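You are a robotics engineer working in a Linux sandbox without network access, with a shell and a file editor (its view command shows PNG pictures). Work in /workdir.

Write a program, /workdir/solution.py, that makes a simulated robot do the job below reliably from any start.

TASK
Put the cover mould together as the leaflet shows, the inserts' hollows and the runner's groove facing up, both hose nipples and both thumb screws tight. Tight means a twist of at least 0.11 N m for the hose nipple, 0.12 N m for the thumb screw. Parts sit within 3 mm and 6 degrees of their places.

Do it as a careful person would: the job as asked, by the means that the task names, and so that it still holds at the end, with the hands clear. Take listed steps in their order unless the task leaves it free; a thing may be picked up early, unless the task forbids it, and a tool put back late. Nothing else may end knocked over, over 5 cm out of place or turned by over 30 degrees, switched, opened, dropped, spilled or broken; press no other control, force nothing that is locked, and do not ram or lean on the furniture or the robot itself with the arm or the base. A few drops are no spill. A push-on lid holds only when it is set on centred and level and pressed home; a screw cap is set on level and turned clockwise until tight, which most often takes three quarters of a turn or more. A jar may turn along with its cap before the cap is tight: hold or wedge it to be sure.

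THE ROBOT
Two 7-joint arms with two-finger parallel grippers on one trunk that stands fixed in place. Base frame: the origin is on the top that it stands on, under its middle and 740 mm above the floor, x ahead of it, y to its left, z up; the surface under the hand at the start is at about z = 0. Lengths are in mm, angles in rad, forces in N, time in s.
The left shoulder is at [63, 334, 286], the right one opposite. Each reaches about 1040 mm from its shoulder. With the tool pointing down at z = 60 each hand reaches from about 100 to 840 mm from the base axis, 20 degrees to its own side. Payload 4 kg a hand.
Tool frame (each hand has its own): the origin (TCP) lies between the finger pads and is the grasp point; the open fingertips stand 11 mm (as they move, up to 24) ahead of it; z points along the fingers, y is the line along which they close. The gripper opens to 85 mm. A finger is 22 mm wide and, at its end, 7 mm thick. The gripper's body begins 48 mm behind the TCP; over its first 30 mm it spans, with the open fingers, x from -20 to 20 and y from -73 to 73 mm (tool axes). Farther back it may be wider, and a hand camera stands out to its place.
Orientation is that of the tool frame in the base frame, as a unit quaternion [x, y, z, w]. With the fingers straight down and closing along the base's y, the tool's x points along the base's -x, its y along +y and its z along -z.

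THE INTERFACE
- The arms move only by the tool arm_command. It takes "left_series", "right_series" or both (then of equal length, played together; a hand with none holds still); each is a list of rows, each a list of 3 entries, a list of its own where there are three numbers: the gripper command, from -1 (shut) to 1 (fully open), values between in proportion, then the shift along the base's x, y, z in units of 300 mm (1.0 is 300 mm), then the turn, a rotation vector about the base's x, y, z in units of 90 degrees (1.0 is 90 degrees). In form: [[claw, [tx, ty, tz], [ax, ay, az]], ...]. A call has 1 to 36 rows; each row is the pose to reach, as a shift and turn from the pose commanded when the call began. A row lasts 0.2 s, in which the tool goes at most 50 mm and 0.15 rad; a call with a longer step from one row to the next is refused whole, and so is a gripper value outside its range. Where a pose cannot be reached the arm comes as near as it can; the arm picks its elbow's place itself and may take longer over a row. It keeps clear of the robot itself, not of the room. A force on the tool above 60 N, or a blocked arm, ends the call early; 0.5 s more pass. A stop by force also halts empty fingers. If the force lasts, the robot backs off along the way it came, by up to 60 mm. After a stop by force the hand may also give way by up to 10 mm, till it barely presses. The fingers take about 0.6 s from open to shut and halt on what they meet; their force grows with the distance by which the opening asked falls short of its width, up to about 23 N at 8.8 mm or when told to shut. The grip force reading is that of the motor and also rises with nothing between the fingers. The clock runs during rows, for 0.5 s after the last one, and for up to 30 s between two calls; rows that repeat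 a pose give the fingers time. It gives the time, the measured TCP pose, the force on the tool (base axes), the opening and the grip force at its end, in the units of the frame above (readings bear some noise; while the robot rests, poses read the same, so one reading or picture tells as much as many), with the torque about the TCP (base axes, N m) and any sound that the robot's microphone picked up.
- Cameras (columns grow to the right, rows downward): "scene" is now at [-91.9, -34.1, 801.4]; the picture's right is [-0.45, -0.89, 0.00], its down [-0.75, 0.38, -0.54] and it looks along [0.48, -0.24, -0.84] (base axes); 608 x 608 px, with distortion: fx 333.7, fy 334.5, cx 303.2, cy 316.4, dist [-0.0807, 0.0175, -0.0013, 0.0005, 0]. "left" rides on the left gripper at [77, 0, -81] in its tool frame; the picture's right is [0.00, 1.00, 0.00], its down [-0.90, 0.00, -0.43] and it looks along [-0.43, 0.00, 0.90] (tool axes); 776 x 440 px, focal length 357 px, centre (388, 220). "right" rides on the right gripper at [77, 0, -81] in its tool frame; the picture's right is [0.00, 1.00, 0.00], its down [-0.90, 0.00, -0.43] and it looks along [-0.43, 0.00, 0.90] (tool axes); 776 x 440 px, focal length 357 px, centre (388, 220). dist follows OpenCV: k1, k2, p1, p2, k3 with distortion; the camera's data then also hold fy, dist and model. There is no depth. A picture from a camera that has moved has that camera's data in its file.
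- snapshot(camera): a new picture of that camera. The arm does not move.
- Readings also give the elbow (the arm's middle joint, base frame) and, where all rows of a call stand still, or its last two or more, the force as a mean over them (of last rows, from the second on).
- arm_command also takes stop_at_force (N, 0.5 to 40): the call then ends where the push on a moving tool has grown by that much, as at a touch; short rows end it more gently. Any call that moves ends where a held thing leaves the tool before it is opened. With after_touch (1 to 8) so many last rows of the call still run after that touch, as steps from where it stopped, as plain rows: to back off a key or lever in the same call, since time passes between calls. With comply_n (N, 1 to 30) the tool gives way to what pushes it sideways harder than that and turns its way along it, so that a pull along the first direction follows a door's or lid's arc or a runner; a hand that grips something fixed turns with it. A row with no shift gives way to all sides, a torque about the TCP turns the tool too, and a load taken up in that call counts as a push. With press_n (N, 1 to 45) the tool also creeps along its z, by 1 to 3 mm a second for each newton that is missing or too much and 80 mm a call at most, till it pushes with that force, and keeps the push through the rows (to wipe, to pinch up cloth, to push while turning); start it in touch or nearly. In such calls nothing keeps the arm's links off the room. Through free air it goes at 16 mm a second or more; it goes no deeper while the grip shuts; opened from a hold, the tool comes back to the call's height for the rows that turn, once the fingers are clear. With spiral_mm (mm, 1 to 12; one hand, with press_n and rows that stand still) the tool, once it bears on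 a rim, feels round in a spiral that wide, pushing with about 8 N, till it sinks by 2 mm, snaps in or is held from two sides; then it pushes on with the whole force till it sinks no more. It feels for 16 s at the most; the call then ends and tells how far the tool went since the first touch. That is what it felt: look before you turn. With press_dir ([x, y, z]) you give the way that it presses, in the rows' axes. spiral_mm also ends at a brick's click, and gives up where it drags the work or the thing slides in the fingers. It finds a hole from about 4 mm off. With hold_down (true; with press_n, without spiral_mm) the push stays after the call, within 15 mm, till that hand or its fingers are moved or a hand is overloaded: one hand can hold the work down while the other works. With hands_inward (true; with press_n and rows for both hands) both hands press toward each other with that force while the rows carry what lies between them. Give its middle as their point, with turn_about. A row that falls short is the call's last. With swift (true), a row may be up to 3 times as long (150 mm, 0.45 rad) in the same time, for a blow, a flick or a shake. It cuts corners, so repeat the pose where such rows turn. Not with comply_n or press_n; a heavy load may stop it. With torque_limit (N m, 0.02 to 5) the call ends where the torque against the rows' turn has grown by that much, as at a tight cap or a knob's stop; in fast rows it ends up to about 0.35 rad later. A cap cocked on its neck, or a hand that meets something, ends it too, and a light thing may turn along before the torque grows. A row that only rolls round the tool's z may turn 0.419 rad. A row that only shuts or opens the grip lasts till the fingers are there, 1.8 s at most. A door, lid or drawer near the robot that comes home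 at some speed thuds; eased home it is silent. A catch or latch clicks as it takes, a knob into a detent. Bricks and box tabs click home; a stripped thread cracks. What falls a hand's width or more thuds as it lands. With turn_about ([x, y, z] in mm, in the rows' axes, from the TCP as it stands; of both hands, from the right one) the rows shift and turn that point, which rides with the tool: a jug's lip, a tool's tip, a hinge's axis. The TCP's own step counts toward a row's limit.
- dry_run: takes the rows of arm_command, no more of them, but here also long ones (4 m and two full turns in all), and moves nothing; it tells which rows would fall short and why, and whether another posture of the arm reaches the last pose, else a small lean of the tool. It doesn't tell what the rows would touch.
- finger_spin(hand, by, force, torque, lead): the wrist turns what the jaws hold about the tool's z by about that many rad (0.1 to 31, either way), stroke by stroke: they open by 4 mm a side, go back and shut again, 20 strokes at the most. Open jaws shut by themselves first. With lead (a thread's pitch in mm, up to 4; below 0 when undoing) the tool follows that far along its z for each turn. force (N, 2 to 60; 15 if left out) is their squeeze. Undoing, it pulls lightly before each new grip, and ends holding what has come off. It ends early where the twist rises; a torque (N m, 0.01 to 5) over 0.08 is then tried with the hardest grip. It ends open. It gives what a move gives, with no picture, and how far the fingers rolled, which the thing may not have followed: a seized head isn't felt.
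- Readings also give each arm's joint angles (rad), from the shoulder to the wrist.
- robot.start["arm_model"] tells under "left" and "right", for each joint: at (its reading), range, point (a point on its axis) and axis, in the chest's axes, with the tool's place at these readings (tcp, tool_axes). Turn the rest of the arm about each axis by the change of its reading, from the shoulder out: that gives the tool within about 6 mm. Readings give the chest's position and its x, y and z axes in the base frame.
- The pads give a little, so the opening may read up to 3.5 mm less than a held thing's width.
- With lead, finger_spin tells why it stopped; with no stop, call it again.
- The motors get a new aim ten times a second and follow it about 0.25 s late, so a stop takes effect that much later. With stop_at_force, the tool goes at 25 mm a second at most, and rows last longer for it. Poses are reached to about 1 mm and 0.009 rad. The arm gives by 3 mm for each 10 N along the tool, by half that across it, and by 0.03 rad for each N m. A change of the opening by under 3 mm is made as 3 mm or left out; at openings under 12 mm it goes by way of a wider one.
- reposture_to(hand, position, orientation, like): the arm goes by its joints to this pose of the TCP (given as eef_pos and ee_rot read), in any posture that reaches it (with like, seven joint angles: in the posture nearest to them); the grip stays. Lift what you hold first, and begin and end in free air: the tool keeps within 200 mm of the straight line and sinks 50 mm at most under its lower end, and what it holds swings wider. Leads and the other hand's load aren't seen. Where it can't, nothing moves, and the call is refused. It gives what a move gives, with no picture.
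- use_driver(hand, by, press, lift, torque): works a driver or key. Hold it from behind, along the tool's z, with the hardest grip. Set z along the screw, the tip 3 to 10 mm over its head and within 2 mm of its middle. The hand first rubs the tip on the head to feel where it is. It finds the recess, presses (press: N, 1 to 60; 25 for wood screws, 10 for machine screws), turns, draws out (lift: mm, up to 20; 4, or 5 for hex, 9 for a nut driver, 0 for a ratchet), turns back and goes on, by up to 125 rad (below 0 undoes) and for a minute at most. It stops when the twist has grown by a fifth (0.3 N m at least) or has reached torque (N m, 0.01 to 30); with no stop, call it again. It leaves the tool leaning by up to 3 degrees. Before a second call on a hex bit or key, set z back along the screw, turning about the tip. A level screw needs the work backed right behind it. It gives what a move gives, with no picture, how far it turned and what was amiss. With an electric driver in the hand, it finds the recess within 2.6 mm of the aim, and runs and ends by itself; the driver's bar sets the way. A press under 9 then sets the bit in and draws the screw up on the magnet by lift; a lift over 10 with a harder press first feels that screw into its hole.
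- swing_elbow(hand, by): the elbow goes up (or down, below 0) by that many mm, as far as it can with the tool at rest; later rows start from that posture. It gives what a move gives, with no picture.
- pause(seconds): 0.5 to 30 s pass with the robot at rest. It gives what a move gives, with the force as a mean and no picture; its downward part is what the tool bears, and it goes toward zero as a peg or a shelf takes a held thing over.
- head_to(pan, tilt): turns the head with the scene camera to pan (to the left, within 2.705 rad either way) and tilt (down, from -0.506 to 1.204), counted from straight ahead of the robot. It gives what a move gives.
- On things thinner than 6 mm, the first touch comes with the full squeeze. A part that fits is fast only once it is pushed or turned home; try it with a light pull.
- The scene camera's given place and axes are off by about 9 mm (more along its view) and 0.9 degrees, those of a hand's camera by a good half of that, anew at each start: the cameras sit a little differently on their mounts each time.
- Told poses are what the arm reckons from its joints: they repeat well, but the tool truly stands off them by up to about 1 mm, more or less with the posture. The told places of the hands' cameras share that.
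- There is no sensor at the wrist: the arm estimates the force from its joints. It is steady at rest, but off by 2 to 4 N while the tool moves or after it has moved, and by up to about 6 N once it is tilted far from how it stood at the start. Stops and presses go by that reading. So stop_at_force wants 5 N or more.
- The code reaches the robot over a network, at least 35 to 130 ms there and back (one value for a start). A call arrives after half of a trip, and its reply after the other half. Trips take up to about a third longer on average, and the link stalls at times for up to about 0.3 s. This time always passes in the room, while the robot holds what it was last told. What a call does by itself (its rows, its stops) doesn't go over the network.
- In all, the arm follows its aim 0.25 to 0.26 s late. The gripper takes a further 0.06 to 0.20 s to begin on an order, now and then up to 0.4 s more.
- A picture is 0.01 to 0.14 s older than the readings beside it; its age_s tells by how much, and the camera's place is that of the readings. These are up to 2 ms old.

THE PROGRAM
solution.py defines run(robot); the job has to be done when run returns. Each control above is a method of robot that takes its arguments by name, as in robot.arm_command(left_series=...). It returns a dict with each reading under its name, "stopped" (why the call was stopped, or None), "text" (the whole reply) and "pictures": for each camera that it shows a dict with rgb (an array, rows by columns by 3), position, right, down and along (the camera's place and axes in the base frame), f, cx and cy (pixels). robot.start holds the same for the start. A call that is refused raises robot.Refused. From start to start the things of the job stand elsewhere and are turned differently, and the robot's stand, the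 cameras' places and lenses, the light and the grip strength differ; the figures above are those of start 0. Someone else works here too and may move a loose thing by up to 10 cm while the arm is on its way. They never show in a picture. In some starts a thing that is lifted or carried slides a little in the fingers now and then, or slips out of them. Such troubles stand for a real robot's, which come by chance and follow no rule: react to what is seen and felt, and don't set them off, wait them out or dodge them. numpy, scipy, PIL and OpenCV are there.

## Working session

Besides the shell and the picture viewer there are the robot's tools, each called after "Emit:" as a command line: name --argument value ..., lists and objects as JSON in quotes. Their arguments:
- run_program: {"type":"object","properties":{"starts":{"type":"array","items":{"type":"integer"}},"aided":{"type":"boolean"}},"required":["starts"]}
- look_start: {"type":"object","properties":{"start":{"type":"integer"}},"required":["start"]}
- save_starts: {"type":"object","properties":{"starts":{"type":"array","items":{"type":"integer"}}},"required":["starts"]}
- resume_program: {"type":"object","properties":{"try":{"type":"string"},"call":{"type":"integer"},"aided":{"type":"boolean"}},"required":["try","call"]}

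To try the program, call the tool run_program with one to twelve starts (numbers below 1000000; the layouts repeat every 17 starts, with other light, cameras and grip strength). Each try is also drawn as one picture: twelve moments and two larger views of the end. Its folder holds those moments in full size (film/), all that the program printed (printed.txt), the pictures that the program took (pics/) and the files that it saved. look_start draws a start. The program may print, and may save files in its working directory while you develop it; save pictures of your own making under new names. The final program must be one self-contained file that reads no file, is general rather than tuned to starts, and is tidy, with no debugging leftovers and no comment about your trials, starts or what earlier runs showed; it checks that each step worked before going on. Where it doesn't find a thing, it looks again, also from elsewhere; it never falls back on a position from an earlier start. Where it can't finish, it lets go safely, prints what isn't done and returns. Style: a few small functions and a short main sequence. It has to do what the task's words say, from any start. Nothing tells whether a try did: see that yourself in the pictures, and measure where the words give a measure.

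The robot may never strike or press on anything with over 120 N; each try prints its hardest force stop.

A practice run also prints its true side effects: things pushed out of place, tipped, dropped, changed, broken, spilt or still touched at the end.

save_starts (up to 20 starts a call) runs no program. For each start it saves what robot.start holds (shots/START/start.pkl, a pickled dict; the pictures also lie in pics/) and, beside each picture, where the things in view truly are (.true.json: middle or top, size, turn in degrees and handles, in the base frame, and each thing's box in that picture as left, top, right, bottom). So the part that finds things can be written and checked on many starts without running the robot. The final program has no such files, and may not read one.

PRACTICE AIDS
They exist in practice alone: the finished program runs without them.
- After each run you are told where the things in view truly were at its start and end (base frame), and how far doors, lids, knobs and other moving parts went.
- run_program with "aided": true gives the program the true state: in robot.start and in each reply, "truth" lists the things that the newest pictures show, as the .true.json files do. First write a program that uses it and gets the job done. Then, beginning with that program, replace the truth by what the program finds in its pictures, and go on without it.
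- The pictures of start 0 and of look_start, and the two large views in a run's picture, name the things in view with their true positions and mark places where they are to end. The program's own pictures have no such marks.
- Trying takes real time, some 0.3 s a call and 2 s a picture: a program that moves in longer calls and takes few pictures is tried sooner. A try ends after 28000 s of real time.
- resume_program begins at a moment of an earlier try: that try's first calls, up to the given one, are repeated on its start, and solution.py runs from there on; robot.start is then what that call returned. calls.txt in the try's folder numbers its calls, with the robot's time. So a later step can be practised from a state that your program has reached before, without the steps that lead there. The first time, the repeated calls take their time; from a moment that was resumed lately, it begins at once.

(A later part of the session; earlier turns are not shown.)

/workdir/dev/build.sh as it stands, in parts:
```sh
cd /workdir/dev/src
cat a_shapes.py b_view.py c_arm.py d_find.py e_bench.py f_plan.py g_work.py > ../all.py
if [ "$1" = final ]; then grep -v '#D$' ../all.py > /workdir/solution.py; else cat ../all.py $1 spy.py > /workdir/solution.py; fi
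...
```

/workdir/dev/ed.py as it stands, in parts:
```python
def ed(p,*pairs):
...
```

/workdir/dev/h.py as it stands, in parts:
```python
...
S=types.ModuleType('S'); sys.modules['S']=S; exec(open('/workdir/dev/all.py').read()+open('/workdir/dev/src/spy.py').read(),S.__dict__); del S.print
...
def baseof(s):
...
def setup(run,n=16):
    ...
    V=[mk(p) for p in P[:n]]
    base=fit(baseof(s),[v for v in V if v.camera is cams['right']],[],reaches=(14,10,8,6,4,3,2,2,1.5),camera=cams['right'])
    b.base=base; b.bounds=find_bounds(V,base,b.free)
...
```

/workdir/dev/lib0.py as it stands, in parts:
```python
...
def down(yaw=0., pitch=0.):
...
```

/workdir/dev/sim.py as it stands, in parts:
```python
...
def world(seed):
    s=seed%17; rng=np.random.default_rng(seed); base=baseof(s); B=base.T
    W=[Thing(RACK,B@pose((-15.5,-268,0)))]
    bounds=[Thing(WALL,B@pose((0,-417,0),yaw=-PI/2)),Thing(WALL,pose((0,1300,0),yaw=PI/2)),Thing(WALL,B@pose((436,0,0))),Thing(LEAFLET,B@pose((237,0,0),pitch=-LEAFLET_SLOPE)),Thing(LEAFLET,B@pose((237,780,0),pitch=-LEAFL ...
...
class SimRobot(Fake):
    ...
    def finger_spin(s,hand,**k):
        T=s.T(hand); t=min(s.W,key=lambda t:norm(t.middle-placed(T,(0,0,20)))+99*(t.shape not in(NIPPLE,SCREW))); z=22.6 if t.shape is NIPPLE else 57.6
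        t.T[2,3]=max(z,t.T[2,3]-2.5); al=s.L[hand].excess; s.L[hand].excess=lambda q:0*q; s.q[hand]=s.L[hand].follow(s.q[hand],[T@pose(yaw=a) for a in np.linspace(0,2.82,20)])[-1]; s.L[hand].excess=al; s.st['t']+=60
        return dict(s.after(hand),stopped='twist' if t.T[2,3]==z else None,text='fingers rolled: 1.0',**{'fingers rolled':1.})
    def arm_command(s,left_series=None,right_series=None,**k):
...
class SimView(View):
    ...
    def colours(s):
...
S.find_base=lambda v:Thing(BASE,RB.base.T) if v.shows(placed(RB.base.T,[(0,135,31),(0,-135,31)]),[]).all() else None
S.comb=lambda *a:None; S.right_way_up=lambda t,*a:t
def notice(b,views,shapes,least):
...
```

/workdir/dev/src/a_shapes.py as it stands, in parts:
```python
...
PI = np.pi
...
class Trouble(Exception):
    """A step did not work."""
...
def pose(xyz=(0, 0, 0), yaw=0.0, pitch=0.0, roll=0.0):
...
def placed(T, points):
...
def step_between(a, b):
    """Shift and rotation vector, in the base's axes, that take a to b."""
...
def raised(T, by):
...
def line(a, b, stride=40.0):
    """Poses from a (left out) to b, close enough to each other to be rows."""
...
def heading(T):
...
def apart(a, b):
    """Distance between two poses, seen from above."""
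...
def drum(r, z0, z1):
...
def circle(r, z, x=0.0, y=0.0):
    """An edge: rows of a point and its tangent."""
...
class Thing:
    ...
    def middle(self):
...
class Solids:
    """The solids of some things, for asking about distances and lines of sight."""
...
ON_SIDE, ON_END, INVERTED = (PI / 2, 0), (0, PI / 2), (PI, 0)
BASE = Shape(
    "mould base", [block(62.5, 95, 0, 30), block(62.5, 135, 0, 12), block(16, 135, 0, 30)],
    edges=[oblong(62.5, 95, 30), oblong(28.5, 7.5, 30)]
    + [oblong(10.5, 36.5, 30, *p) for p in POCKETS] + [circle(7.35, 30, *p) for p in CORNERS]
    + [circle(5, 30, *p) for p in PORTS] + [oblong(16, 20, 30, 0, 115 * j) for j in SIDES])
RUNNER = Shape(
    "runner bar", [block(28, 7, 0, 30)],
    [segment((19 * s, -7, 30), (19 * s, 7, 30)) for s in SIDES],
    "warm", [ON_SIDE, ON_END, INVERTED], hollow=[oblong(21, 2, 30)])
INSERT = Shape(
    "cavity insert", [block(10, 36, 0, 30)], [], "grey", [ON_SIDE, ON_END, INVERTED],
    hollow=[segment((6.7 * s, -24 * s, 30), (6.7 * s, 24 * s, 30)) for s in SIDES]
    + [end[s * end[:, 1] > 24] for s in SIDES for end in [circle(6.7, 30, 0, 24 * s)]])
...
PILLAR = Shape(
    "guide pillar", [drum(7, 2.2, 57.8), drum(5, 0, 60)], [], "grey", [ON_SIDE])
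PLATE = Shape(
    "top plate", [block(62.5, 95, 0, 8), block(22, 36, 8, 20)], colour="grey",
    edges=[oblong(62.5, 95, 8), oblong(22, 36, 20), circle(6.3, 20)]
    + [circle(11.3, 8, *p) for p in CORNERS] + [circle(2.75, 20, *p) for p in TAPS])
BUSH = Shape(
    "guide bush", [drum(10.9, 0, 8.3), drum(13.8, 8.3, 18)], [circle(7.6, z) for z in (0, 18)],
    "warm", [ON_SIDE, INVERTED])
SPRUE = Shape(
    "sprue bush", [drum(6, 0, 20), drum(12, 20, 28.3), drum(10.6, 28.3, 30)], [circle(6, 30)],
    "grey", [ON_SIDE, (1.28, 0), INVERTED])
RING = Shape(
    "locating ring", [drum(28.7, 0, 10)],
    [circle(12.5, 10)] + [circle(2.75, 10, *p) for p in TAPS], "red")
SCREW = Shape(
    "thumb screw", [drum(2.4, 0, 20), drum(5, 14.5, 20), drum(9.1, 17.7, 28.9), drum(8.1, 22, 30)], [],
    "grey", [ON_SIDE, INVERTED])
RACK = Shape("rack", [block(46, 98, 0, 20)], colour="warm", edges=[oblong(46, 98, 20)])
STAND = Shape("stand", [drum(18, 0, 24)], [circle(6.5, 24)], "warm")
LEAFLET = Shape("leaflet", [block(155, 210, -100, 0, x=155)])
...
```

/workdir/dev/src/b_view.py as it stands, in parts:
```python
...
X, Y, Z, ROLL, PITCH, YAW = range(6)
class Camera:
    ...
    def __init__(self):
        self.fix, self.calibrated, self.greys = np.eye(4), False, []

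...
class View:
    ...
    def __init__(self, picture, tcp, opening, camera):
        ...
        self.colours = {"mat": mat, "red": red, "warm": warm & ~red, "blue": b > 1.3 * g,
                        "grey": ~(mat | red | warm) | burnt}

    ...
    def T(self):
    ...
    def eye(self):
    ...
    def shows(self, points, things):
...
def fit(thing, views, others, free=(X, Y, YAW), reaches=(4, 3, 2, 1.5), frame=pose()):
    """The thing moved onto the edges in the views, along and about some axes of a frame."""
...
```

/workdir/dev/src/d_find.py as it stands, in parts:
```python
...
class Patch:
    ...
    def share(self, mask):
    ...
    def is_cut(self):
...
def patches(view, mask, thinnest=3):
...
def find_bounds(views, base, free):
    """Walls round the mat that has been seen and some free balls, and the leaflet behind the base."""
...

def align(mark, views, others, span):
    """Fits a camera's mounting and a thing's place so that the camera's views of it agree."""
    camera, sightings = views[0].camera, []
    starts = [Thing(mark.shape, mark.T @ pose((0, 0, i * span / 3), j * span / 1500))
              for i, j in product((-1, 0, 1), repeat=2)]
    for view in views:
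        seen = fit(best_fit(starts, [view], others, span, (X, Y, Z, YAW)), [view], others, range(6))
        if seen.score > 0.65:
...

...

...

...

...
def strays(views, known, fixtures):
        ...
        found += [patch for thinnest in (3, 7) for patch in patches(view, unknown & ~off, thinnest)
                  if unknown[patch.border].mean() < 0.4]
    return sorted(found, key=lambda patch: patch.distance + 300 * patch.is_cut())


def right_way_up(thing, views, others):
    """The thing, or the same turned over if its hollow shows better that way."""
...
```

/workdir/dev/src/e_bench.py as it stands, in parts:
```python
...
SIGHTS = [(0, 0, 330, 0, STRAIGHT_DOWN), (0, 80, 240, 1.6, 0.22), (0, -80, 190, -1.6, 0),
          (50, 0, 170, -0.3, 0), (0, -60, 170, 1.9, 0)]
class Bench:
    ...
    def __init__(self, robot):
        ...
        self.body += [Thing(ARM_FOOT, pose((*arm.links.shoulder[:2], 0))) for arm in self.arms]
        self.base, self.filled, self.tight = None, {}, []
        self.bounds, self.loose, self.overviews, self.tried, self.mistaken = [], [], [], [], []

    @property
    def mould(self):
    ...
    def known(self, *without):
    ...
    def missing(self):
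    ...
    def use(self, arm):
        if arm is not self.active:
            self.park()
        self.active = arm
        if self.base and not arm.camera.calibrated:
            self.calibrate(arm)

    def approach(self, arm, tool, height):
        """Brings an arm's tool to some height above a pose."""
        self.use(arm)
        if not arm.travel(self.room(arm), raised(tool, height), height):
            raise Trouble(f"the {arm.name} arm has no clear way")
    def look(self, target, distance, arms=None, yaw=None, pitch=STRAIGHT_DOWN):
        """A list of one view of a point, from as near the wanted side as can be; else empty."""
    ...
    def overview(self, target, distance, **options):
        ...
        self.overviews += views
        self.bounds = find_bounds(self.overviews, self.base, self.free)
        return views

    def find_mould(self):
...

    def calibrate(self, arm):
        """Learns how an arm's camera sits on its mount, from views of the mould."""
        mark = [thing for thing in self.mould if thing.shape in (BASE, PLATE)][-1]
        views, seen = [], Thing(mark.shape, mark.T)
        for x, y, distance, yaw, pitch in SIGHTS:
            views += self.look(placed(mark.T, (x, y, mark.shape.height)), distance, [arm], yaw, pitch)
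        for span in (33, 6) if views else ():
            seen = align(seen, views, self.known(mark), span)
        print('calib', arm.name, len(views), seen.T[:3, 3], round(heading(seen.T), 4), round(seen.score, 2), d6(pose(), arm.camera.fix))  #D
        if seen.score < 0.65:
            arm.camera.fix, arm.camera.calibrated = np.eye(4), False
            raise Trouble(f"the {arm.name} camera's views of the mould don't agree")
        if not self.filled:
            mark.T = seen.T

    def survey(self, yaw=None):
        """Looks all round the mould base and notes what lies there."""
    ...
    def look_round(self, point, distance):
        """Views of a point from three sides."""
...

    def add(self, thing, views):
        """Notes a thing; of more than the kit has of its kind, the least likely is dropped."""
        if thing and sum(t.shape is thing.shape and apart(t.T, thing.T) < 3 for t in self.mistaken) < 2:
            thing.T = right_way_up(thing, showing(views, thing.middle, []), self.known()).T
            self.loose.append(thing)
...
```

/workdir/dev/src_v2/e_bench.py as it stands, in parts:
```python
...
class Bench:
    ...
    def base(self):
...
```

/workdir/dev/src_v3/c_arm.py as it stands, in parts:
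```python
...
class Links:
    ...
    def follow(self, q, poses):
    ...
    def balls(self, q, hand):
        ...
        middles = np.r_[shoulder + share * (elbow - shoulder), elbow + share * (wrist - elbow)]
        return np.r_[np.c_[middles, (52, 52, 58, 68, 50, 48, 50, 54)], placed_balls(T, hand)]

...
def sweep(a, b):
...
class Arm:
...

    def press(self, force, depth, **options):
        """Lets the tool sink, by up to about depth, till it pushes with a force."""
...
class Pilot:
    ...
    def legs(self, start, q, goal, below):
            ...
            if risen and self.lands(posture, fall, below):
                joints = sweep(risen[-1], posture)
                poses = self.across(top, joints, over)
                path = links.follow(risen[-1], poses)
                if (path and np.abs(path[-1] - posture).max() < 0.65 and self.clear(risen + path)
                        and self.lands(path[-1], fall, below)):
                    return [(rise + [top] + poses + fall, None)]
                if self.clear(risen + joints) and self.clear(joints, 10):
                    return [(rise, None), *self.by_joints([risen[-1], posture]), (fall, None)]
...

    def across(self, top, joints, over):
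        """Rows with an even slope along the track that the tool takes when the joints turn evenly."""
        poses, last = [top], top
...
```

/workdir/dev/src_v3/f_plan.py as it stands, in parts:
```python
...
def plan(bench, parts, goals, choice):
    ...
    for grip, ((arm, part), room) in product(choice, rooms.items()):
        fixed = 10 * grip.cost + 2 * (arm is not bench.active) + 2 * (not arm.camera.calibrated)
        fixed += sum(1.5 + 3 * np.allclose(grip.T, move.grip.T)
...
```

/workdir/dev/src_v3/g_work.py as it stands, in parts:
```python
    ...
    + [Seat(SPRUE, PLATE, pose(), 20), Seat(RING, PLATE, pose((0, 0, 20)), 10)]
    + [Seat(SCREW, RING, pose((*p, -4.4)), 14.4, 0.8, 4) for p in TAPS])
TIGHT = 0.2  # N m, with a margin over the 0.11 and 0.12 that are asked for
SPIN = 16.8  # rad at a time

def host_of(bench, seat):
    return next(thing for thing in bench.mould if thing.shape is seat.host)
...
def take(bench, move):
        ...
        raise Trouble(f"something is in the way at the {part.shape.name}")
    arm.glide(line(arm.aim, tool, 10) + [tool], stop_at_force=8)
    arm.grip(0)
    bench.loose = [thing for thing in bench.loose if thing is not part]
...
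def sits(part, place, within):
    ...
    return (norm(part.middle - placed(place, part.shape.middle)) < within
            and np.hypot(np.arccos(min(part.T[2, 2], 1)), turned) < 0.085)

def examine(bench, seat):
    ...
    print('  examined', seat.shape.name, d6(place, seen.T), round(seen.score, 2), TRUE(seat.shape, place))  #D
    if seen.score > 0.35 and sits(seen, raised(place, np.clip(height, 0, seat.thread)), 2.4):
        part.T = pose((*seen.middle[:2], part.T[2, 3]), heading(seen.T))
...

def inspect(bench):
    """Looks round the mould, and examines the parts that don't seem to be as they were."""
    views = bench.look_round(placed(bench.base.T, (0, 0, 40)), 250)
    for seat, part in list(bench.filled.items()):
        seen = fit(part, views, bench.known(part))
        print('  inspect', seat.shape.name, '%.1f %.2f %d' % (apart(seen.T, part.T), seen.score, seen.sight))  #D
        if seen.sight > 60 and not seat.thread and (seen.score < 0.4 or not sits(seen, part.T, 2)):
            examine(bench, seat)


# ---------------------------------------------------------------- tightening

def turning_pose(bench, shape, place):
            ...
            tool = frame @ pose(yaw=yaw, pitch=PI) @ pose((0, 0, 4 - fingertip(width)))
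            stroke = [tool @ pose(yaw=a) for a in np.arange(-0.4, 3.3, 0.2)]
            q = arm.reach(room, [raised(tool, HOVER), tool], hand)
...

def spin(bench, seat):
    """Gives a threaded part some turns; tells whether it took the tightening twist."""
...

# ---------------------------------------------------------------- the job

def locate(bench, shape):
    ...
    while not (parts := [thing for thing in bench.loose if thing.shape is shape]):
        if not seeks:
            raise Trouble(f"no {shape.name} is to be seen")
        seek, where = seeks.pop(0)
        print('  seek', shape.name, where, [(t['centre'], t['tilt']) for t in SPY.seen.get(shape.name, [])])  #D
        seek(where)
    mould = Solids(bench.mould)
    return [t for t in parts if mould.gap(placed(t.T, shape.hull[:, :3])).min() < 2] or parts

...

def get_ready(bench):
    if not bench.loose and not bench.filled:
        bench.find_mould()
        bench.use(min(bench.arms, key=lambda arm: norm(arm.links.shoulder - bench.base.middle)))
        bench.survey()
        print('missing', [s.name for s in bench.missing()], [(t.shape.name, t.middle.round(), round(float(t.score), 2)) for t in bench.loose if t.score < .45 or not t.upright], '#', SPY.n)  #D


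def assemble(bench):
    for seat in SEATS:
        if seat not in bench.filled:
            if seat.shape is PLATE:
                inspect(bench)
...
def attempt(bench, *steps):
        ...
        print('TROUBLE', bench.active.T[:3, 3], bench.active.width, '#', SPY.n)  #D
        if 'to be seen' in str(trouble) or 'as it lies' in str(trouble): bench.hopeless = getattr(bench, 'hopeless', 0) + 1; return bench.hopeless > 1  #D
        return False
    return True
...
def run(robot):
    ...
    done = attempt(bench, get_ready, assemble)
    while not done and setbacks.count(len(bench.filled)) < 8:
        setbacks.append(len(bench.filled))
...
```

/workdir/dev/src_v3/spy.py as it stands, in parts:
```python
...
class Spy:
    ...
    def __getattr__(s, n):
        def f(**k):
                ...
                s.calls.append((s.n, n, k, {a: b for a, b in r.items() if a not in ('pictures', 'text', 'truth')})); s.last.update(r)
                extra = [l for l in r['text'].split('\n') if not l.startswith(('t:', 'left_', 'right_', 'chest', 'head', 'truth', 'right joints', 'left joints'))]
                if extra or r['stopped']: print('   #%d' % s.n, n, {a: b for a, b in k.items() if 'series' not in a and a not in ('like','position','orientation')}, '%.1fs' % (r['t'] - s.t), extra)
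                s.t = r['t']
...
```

View /workdir/view/m.png

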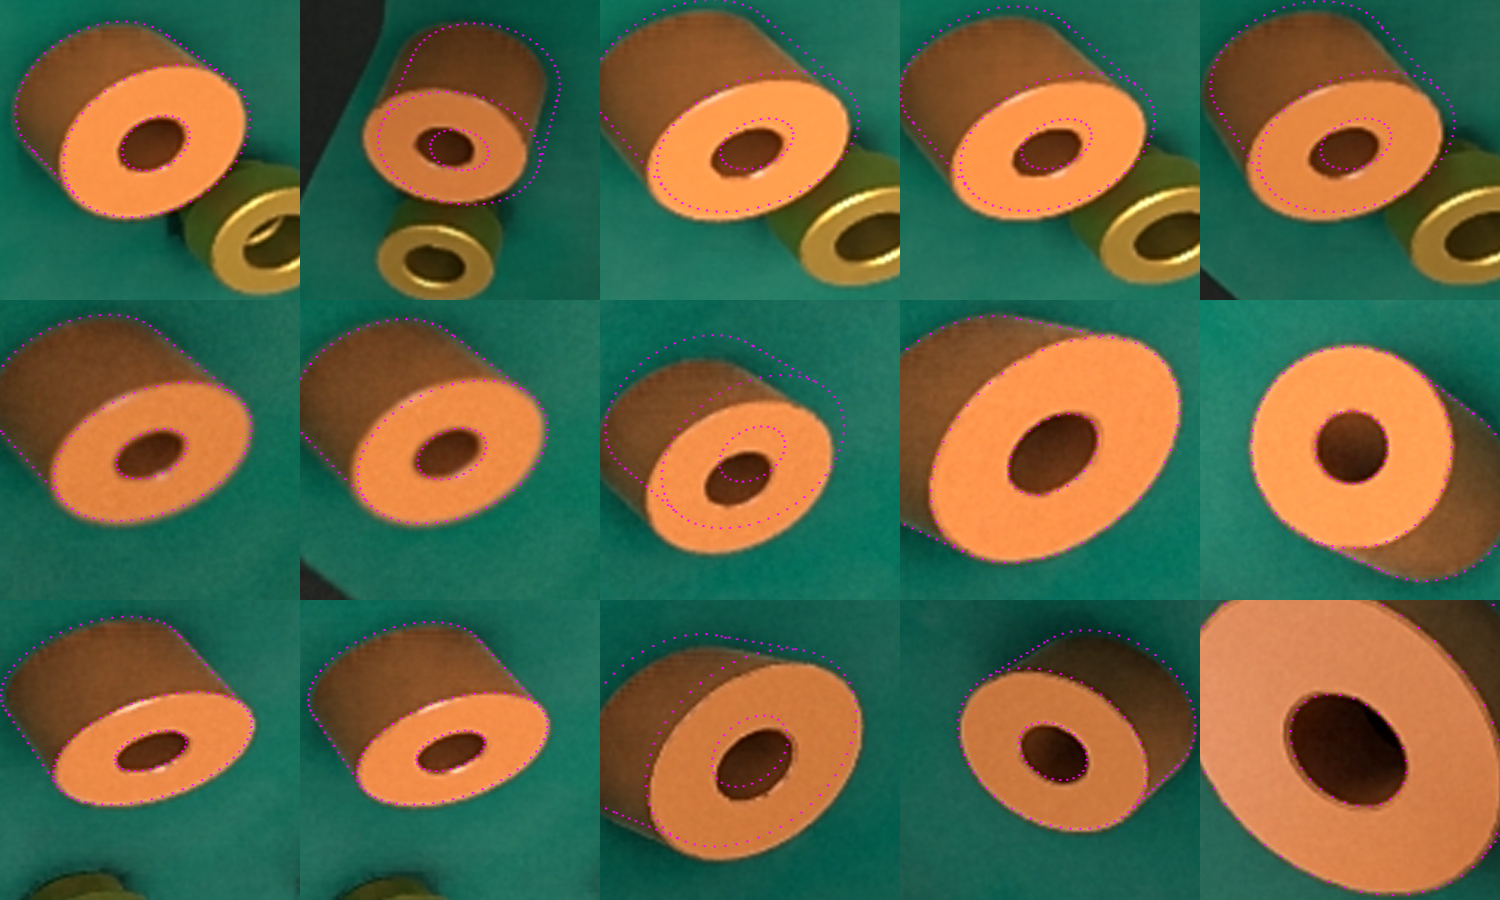

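```bash
cd /workdir/dev; python - <<'E'
from ed import ed
ed('a_shapes.py','[drum(18, 0, 24)], [circle(6.5, 24)]','[drum(18, 0, 20)], [circle(6.3, 20)]',
   '''for z in (0, 18)],
    "warm", [ON_SIDE, INVERTED])''','''for z in (0, 18)],
    "warm", [ON_SIDE, (1.15, 0), INVERTED])''')
ed('b_view.py','self.fix, self.calibrated, self.greys = np.eye(4), False, []','self.fix, self.greys = np.eye(4), []',
 '''"grey": ~(mat | red | warm) | burnt}''','''"grey": ~(mat | red | warm) | burnt, "dark": g < 0.8 * np.median(g)}''')
ed('c_arm.py','(52, 52, 58, 68, 50, 48, 50, 54)','(52, 54, 62, 73, 52, 48, 50, 54)',
'''                joints = sweep(risen[-1], posture)
                poses = self.across(top, joints, over)
                path = links.follow(risen[-1], poses)
                if (path and np.abs(path[-1] - posture).max() < 0.65 and self.clear(risen + path)
                        and self.lands(path[-1], fall, below)):
                    return [(rise + [top] + poses + fall, None)]
''','''                joints, across = sweep(risen[-1], posture), [top] + line(top, over)
                path = np.abs(posture - risen[-1]).max() < 0.4 and links.follow(risen[-1], across)
                if path and self.clear(risen + path) and self.lands(path[-1], fall, below):
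                    return [(rise + across + fall, None)]
''',('''
    def across(''',None),'',
'''    def press(self''','''    def lower(self, goal):
        """Goes gently down round a part, stopping at a touch."""
        self.rows(line(self.aim, goal, 10) + [goal], stop_at_force=8)
        if norm(step_between(goal, self.T)[:3]) > 2.5:
            raise Trouble(f"the {self.name} hand met something on its way down")

    def press(self''')
ed('d_find.py','''                  if unknown[patch.border].mean() < 0.4]
''','''                  if unknown[patch.border].mean() < 0.4]
        unlike_walls = unknown & (view.colours["dark"] | ~view.colours["grey"])
        found += [patch for patch in patches(view, unlike_walls, 5) if 0 < patch.share(off) < 0.9
                  and view.shows(patch.spot[None], fixtures)[0] and not patch.is_cut()]
''')
ed('e_bench.py','''        self.base, self.filled, self.tight = None, {}, []
''','''        self.base, self.filled, self.tight = None, {}, []
        self.calibrated = {}  # the base's pose as each arm reckons it
        self.sought = 0  # searches in vain since a part was last found
''',
'''        if self.base and not arm.camera.calibrated:
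            self.calibrate(arm)
''','''        if self.base:
            if arm not in self.calibrated:
                self.calibrate(arm)
            self.base.T = self.calibrated[arm]
''',
'''                self.use(arm)
                if arm.travel(''','''                if arm is not self.active:
                    self.use(arm)
                if arm.travel(''',
'''        self.bounds = find_bounds(self.overviews, self.base, self.free)
        return views''','''        exact = [view for view in self.overviews for arm in self.calibrated if view.camera is arm.camera]
        self.bounds = find_bounds(exact or self.overviews, self.base, self.free)
        return views''',
('    def calibrate(','    def survey('),'''    def calibrate(self, arm):
        """Learns how an arm's camera sits on its mount, from views of the mould."""
        mark = [thing for thing in self.mould if thing.shape in (BASE, PLATE)][-1]
        views, seen = [], Thing(mark.shape, mark.T)
        for x, y, distance, yaw, pitch in SIGHTS:
            views += self.look(placed(mark.T, (x, y, mark.shape.height)), distance, [arm], yaw, pitch)
        for _ in views[:3]:
            seen = align(seen, views, self.known(mark))
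        print('calib', arm.name, len(views), seen.T[:3, 3], round(heading(seen.T), 4), round(seen.score, 2), d6(pose(), arm.camera.fix))  #D
        if seen.score < 0.65 or len(views) < 2:
            raise Trouble(f"the {arm.name} camera's views of the mould don't agree")
        self.calibrated[arm] = seen.T @ inv(mark.T) @ self.base.T

''',
'''        if thing and sum(t.shape is thing.shape and apart(t.T, thing.T) < 3 for t in self.mistaken) < 2:
''','''        if thing and self.is_likely(thing):
''',
'''    def add(self''','''    def is_likely(self, thing):
        """Not so if it has twice been a mistake, or if it may be a plug of the job to the left."""
        mistakes = sum(t.shape is thing.shape and apart(t.T, thing.T) < 3 for t in self.mistaken)
        return mistakes < 2 and (thing.shape is INSERT or thing.middle[1] < self.base.middle[1] + 420)

    def add(self''')
ed('d_find.py','def align(mark, views, others, span):','def align(mark, views, others):',
'''pose((0, 0, i * span / 3), j * span / 1500))
              for i, j in product((-1, 0, 1), repeat=2)]''','''pose((0, 0, z), yaw))
              for z, yaw in product((-11, 0, 11), (-0.02, 0, 0.02))]''','others, span, (X, Y, Z, YAW))','others, 33, (X, Y, Z, YAW))')
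ed('f_plan.py','(not arm.camera.calibrated)','(arm not in bench.calibrated)')
ed('g_work.py','pose((*p, -4.4)), 14.4, 0.8, 4)','pose((*p, -4.2)), 14.2, 0.8, 4)',
('TIGHT = 0.2','def host_of'),'''COVERS = {RUNNER: PLATE, INSERT: PLATE, PILLAR: PLATE, PLATE: BUSH, SPRUE: RING, RING: SCREW}
FIRM, TIGHT = 0.2, 0.125  # N m: the twist aimed at, and the least that will do if the pads slip
STROKE = 2.5


''',
'''    arm.glide(line(arm.aim, tool, 10) + [tool], stop_at_force=8)
    arm.grip(0)''','''    arm.lower(tool)
    arm.grip(0)''',
'''turned) < 0.085)''','''turned) < 0.12)''','''seat.thread)), 2.4):''','''seat.thread)), 3):''',
('def inspect(','# ---------------------------------------------------------------- tightening'),'''def inspect(bench):
    """Looks round the mould, and examines the uncovered parts that don't seem to be as they were."""
    views = bench.look_round(placed(bench.base.T, (0, 0, 40)), 250)
    for seat, part in list(bench.filled.items()):
        if not seat.thread and all(t.shape is not COVERS.get(seat.shape) for t in bench.mould):
            seen = fit(part, views, bench.known(part))
            print('  inspect', seat.shape.name, '%.1f %.2f %d' % (apart(seen.T, part.T), seen.score, seen.sight))  #D
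            if seen.sight > 60 and (seen.score < 0.4 or not sits(seen, part.T, 2.5)):
                examine(bench, seat)


''',
'np.arange(-0.4, 3.3, 0.2)','np.arange(-0.2, STROKE + 0.5, 0.2)',
('def spin(','# ---------------------------------------------------------------- the job'),'''def screw_down(arm, tool, seat):
    """Turns a part stroke by stroke till it has twice taken the twist; gives how far down that led."""
    strokes = int(2 * PI * seat.thread / seat.pitch / STROKE) + 5
    turned, twists = 0.0, 0
    for by, torque in [(STROKE, FIRM)] * strokes + [(0.4, TIGHT)] * 4:
        reply = arm.call("finger_spin", tool, hand=arm.name, by=by, force=60, torque=torque, lead=seat.pitch)
        turned += reply["fingers rolled"]
        twists += "twist" in (reply["stopped"] or "")
        arm.grip(arm.opening)
        arm.glide(line(arm.aim, tool))
        if twists == 2:
            print('  spun', round(turned, 2), torque)  #D
            return seat.pitch * turned / (2 * PI)
    return None


def tighten(bench, seat):
    """Screws a part tight; if that takes too few turns, it has to be seen to be down."""
    host = host_of(bench, seat)
    arm, tool = turning_pose(bench, seat.shape, host.T @ seat.spot)
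    print('  turning', arm.name, 'lean %.2f' % np.arccos(-tool[2, 2]))  #D
    spot = inv(host.T) @ raised(tool, 1.5)
    bench.use(arm)
    arm.opening = grips(seat.shape)[0].width + 12
    bench.approach(arm, tool, HOVER)
    tool = host_in([arm.view()], bench, seat) @ spot
    arm.lower(tool)
    sunk = screw_down(arm, tool, seat)
    arm.rise(HOVER)
    if sunk is not None and sunk > 0.8 * seat.thread:
        check(bench, seat, [arm.view()])
    elif examine(bench, seat) > 0.75 * seat.thread:
        bench.loose.append(bench.filled.pop(seat))
        raise Trouble(f"the {seat.shape.name} hasn't caught its thread")
    elif sunk is None:
        raise Trouble(f"the {seat.shape.name} doesn't get tight")
    bench.tight.append(seat)


''',
'''        if not seeks:
            raise Trouble(f"no {shape.name} is to be seen")
        seek, where = seeks.pop(0)
''','''        if bench.sought >= len(seeks):
            raise Trouble(f"no {shape.name} is to be seen")
        seek, where = seeks[bench.sought]
        bench.sought += 1
''','''    mould = Solids(bench.mould)
''','''    mould, bench.sought = Solids(bench.mould), 0
''',
('def get_ready','def assemble'),'''def get_ready(bench):
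    """Finds the mould base and the parts round it, as far as that hasn't been done."""
    if not bench.base:
        bench.find_mould()
    if not bench.loose and not bench.filled:
        bench.use(min(bench.arms, key=lambda arm: norm(arm.links.shoulder - bench.base.middle)))
        bench.survey()
        print('missing', [s.name for s in bench.missing()], [(t.shape.name, t.middle.round(), round(float(t.score), 2)) for t in bench.loose if t.score < .45 or not t.upright], '#', SPY.n)  #D
    bench.use(bench.active)


''',
'''        if 'to be seen' in str(trouble) or 'as it lies' in str(trouble): bench.hopeless = getattr(bench, 'hopeless', 0) + 1; return bench.hopeless > 1  #D
''','',
'setbacks.count(len(bench.filled)) < 8:','len(setbacks) < 25 and setbacks.count(len(bench.filled)) < 6:')
ed('spy.py',"if not l.startswith(('t:', ","if not l.startswith(('hardest press', 'stops so far', 'strokes', 't:', ",
"if extra or r['stopped']:","if (extra or r['stopped']) and not (n == 'finger_spin' and not r['stopped']):")
E
sh build.sh; python - <<'E'
s=open('/workdir/dev/sim.py').read()
s=s.replace("t.T[2,3]=max(z,t.T[2,3]-2.5)","t.T[2,3]=max(z,t.T[2,3]-k['lead']*k['by']/6.28)").replace("np.linspace(0,2.82,20)","np.linspace(0,k['by'],20)").replace("'fingers rolled':1.","'fingers rolled':k['by']").replace("S.comb=lambda","S.align=lambda m,v,o:Thing(m.shape,m.T,.9,100); S.comb=lambda")
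open('/workdir/dev/sim.py','w').write(s)
s=open('/workdir/dev/h.py').read()
s=s.replace("base=fit(baseof(s),[v for v in V if v.camera is cams['right']],[],reaches=(14,10,8,6,4,3,2,2,1.5),camera=cams['right'])","base=baseof(s)\n    for _ in 'ab': base=align(base,[v for v in V if v.camera is cams['right']][:6],[])")
open('/workdir/dev/h.py','w').write(s)
E
export OMP_NUM_THREADS=1; (python -u sim.py 0 1 2 3 4 5 6 7 8 > o1 2>&1 &) ; timeout 560 python -u sim.py 9 10 11 12 13 14 15 16 > o2 2>&1; cat o1 o2
```

```text
0 t 3579 cpu 64 rep 92 left 0 wall 6 swivel 0.8 0 NOTDONE 0 ['NOWAY right [-1.45 -0.37 -0.84  2.06 -0.28  1.33 -2.43] [ 270.13 -370.61  292.69] [ 292.39 -246.85  422.31] 1.3', 'NOWAY right [-1.45 -0.37 -0.84  2.06 -0.28  1.33 -2.43] [ 270.13 -370.61  292.69] [ 294.18 -244.18  422.31] 1.3']
1 t 3537 cpu 60 rep 90 left 2 wall 7 swivel 1.3 0 NOTDONE 0 ['NOWAY right [-2.24 -0.75 -1.29  1.71 -0.72  1.66 -2.17] [ 414.18 -351.26  303.73] [366.19 -20.   253.83] 0.9', 'NOWAY right [-2.24 -0.75 -1.29  1.71 -0.72  1.66 -2.17] [ 414.18 -351.26  303.73] [361.15 -45.33 253.83] 1.3']
2 t 3541 cpu 58 rep 88 left 6 wall 7 swivel 1.2 0 NOTDONE 0 ['NOWAY left [-1.4  -0.09  0.    1.84  0.    1.39  0.01] [105.99 596.07 340.  ] [366.19 -20.   253.83] 0.6', 'NOWAY left [-1.4  -0.09  0.    1.84  0.    1.39  0.01] [105.99 596.07 340.  ] [361.15 -45.33 253.83] 0.3']
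3 t 834 cpu 229 rep 43 left 0 wall 9 swivel 0.7 0 NOTDONE 14 ['NOWAY left [-1.4  -0.09  0.    1.84  0.    1.39  0.01] [105.89 595.97 340.  ] [ 280.21 -389.79  233.99] 0.6', 'NOWAY left [-1.4  -0.09  0.    1.84  0.    1.39  0.01] [105.89 595.97 340.  ] [ 225.33 -408.85  253.83] 0.9']
9 t 3494 cpu 51 rep 74 left 1 wall 7 swivel 0.7 0 NOTDONE 0 ['NOWAY left [-1.4  -0.09  0.    1.84  0.    1.39  0.  ] [105.79 595.97 340.  ] [366.19 -20.   253.83] 0.7', 'NOWAY left [-1.4  -0.09  0.    1.84  0.    1.39  0.  ] [105.79 595.97 340.  ] [361.15 -45.33 253.83] 0.3']
10 t 3532 cpu 53 rep 80 left 4 wall 7 swivel 1.2 0 NOTDONE 0 ['NOWAY left [-1.4  -0.09  0.    1.84  0.    1.39  0.01] [105.99 596.07 340.  ] [366.19 -20.   253.83] 0.7', 'NOWAY left [-1.4  -0.09  0.    1.84  0.    1.39  0.01] [105.99 596.07 340.  ] [361.15 -45.33 253.83] 0.3']
11 t 3520 cpu 56 rep 81 left 5 wall 6 swivel 0.7 0 NOTDONE 0 ['NOWAY left [-1.4  -0.09  0.    1.84  0.    1.39  0.01] [105.79 595.87 340.  ] [366.19 -20.   253.83] 0.6', 'NOWAY left [-1.4  -0.09  0.    1.84  0.    1.39  0.01] [105.79 595.87 340.  ] [361.15 -45.33 253.83] 0.3']
12 t 3562 cpu 65 rep 89 left 1 wall 14 swivel 0.7 0 NOTDONE 0 ['NOWAY right [-0.19  0.05  0.36  1.74 -0.02  1.35 -2.58] [ 346.42 -497.3   327.63] [ 359.48 -309.48  413.93] 1.2', 'NOWAY left [-1.4  -0.09  0.    1.84  0.    1.4   0.01] [105.79 596.07 340.  ] [ 361.15 -194.67  253.83] 0.7']
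13 t 3524 cpu 55 rep 93 left 9 wall 7 swivel 1.6 0 NOTDONE 0 ['NOWAY left [-1.4  -0.09  0.    1.84  0.    1.39  0.  ] [106.09 596.27 340.  ] [366.19 -20.   253.83] 0.7', 'NOWAY left [-1.4  -0.09  0.    1.84  0.    1.39  0.  ] [106.09 596.27 340.  ] [361.15 -45.33 253.83] 0.3']
14 t 3576 cpu 69 rep 96 left 2 wall 14 swivel 0.8 0 NOTDONE 0 ['NOWAY right [ 0.19  0.18  0.76  1.67 -0.13  1.34 -2.55] [ 397.16 -485.53  317.02] [ 359.48 -309.48  413.93] 1.3', 'NOWAY left [-1.4  -0.09  0.    1.84  0.    1.39  0.01] [105.99 595.97 340.  ] [ 361.15 -194.67  253.83] 0.6']
15 t 3483 cpu 26 rep 77 left 0 wall 17 swivel 0.7 0 NOTDONE 0 []
```

```bash
cd /workdir/dev; ls -la . src; cat o1 | tail -60; wc -l src/*.py
```

```text
.:
total 4876
drwxr-xr-x 6 agent agent    4096 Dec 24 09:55 .
drwxr-xr-x 8 agent agent    4096 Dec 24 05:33 ..
-rw-r--r-- 1 agent agent   78004 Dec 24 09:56 all.py
-rw-r--r-- 1 agent agent    3984 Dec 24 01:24 ba.py
-rw-r--r-- 1 agent agent    1079 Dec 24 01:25 ba2.py
-rw-r--r-- 1 agent agent    2059 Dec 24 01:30 ba3.py
-rw-r--r-- 1 agent agent     368 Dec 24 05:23 build.sh
-rw-r--r-- 1 agent agent     473 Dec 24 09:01 c1.py
-rw-r--r-- 1 agent agent     891 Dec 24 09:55 c10.py
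-rw-r--r-- 1 agent agent    1079 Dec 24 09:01 c2.py
-rw-r--r-- 1 agent agent    2140 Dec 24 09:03 c3.py
-rw-r--r-- 1 agent agent    1004 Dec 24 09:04 c4.py
-rw-r--r-- 1 agent agent    1145 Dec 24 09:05 c5.py
-rw-r--r-- 1 agent agent    1118 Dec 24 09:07 c6.py
-rw-r--r-- 1 agent agent     828 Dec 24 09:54 c7.py
-rw-r--r-- 1 agent agent    1000 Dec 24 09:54 c8.py
-rw-r--r-- 1 agent agent     362 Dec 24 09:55 c9.py
-rw-r--r-- 1 agent agent     725 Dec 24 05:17 cc.py
-rw-r--r-- 1 agent agent     410 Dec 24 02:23 cl.sh
-rw-r--r-- 1 agent agent     309 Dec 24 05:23 ed.py
-rw-r--r-- 1 agent agent    1926 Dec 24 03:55 fake.py
-rw-r--r-- 1 agent agent    2326 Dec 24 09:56 h.py
-rw-r--r-- 1 agent agent    1119 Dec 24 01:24 k1.py
-rw-r--r-- 1 agent agent    1055 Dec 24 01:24 k2.py
-rw-r--r-- 1 agent agent    1694 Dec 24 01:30 k3.py
-rw-r--r-- 1 agent agent     920 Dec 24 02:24 k4.py
-rw-r--r-- 1 agent agent    3305 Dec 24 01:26 lib0.py
-rw-r--r-- 1 agent agent    1071 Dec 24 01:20 mont.py
-rw-r--r-- 1 agent agent    1137 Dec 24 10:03 o1
-rw-r--r-- 1 agent agent    1754 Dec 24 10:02 o2
-rw-r--r-- 1 agent agent    1674 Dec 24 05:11 prof.py
-rw-r--r-- 1 agent agent    2343 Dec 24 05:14 prof2.py
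-rw-r--r-- 1 agent agent    2063 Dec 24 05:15 prof3.py
-rw-r--r-- 1 agent agent    1181 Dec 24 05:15 q1.py
-rw-r--r-- 1 agent agent     903 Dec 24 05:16 q2.py
-rw-r--r-- 1 agent agent     546 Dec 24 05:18 q3.py
-rw-r--r-- 1 agent agent     664 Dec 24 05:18 q4.py
-rw-r--r-- 1 agent agent     522 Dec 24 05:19 q5.py
-rw-r--r-- 1 agent agent    1490 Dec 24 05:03 rp.py
-rw-r--r-- 1 agent agent 4670382 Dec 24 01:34 shots.pkl
-rw-r--r-- 1 agent agent    7122 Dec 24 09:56 sim.py
drwxr-xr-x 2 agent agent    4096 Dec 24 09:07 src
drwxr-xr-x 2 agent agent    4096 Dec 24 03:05 src_v1
drwxr-xr-x 2 agent agent    4096 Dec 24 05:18 src_v2
drwxr-xr-x 2 agent agent    4096 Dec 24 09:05 src_v3
-rw-r--r-- 1 agent agent     170 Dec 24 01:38 t0.py
-rw-r--r-- 1 agent agent    1767 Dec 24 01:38 t1.py
-rw-r--r-- 1 agent agent    3020 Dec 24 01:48 t2.py
-rw-r--r-- 1 agent agent    1514 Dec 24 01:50 t3.py
-rw-r--r-- 1 agent agent     618 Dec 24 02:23 t4.py
-rw-r--r-- 1 agent agent     530 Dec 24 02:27 t5.py
-rw-r--r-- 1 agent agent     536 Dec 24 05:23 t6.py
-rw-r--r-- 1 agent agent     705 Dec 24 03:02 t7.py
-rw-r--r-- 1 agent agent     716 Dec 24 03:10 t8.py
-rw-r--r-- 1 agent agent     176 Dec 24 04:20 t9.py
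-rw-r--r-- 1 agent agent     323 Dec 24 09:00 tr.sh
-rw-r--r-- 1 agent agent     416 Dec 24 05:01 tt.py
-rw-r--r-- 1 agent agent    1208 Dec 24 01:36 u.py
-rw-r--r-- 1 agent agent     422 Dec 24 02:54 v.py

src:
total 132
drwxr-xr-x 2 agent agent  4096 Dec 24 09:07 .
drwxr-xr-x 6 agent agent  4096 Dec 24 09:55 ..
-rw-r--r-- 1 agent agent 10498 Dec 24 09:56 a_shapes.py
-rw-r--r-- 1 agent agent  8828 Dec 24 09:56 b_view.py
-rw-r--r-- 1 agent agent  2606 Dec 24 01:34 b_view0.py
-rw-r--r-- 1 agent agent 13519 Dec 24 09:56 c_arm.py
-rw-r--r-- 1 agent agent 10600 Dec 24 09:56 d_find.py
-rw-r--r-- 1 agent agent 10564 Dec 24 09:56 e_bench.py
-rw-r--r-- 1 agent agent  6897 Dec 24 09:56 f_plan.py
-rw-r--r-- 1 agent agent 17098 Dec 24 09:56 g_work.py
-rw-r--r-- 1 agent agent  5094 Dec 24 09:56 spy.py
-rw-r--r-- 1 agent agent  5205 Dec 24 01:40 x1.py
-rw-r--r-- 1 agent agent  1804 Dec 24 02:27 x2.py
-rw-r--r-- 1 agent agent   803 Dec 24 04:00 x3.py
-rw-r--r-- 1 agent agent  1452 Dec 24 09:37 x4.py
0 t 3579 cpu 64 rep 92 left 0 wall 6 swivel 0.8 0 NOTDONE 0 ['NOWAY right [-1.45 -0.37 -0.84  2.06 -0.28  1.33 -2.43] [ 270.13 -370.61  292.69] [ 292.39 -246.85  422.31] 1.3', 'NOWAY right [-1.45 -0.37 -0.84  2.06 -0.28  1.33 -2.43] [ 270.13 -370.61  292.69] [ 294.18 -244.18  422.31] 1.3']
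1 t 3537 cpu 60 rep 90 left 2 wall 7 swivel 1.3 0 NOTDONE 0 ['NOWAY right [-2.24 -0.75 -1.29  1.71 -0.72  1.66 -2.17] [ 414.18 -351.26  303.73] [366.19 -20.   253.83] 0.9', 'NOWAY right [-2.24 -0.75 -1.29  1.71 -0.72  1.66 -2.17] [ 414.18 -351.26  303.73] [361.15 -45.33 253.83] 1.3']
2 t 3541 cpu 58 rep 88 left 6 wall 7 swivel 1.2 0 NOTDONE 0 ['NOWAY left [-1.4  -0.09  0.    1.84  0.    1.39  0.01] [105.99 596.07 340.  ] [366.19 -20.   253.83] 0.6', 'NOWAY left [-1.4  -0.09  0.    1.84  0.    1.39  0.01] [105.99 596.07 340.  ] [361.15 -45.33 253.83] 0.3']
3 t 834 cpu 229 rep 43 left 0 wall 9 swivel 0.7 0 NOTDONE 14 ['NOWAY left [-1.4  -0.09  0.    1.84  0.    1.39  0.01] [105.89 595.97 340.  ] [ 280.21 -389.79  233.99] 0.6', 'NOWAY left [-1.4  -0.09  0.    1.84  0.    1.39  0.01] [105.89 595.97 340.  ] [ 225.33 -408.85  253.83] 0.9']
  269 src/a_shapes.py
  180 src/b_view.py
   50 src/b_view0.py
  288 src/c_arm.py
  201 src/d_find.py
  197 src/e_bench.py
  141 src/f_plan.py
  363 src/g_work.py
   68 src/spy.py
   67 src/x1.py
   33 src/x2.py
   16 src/x3.py
   23 src/x4.py
 1896 total
```

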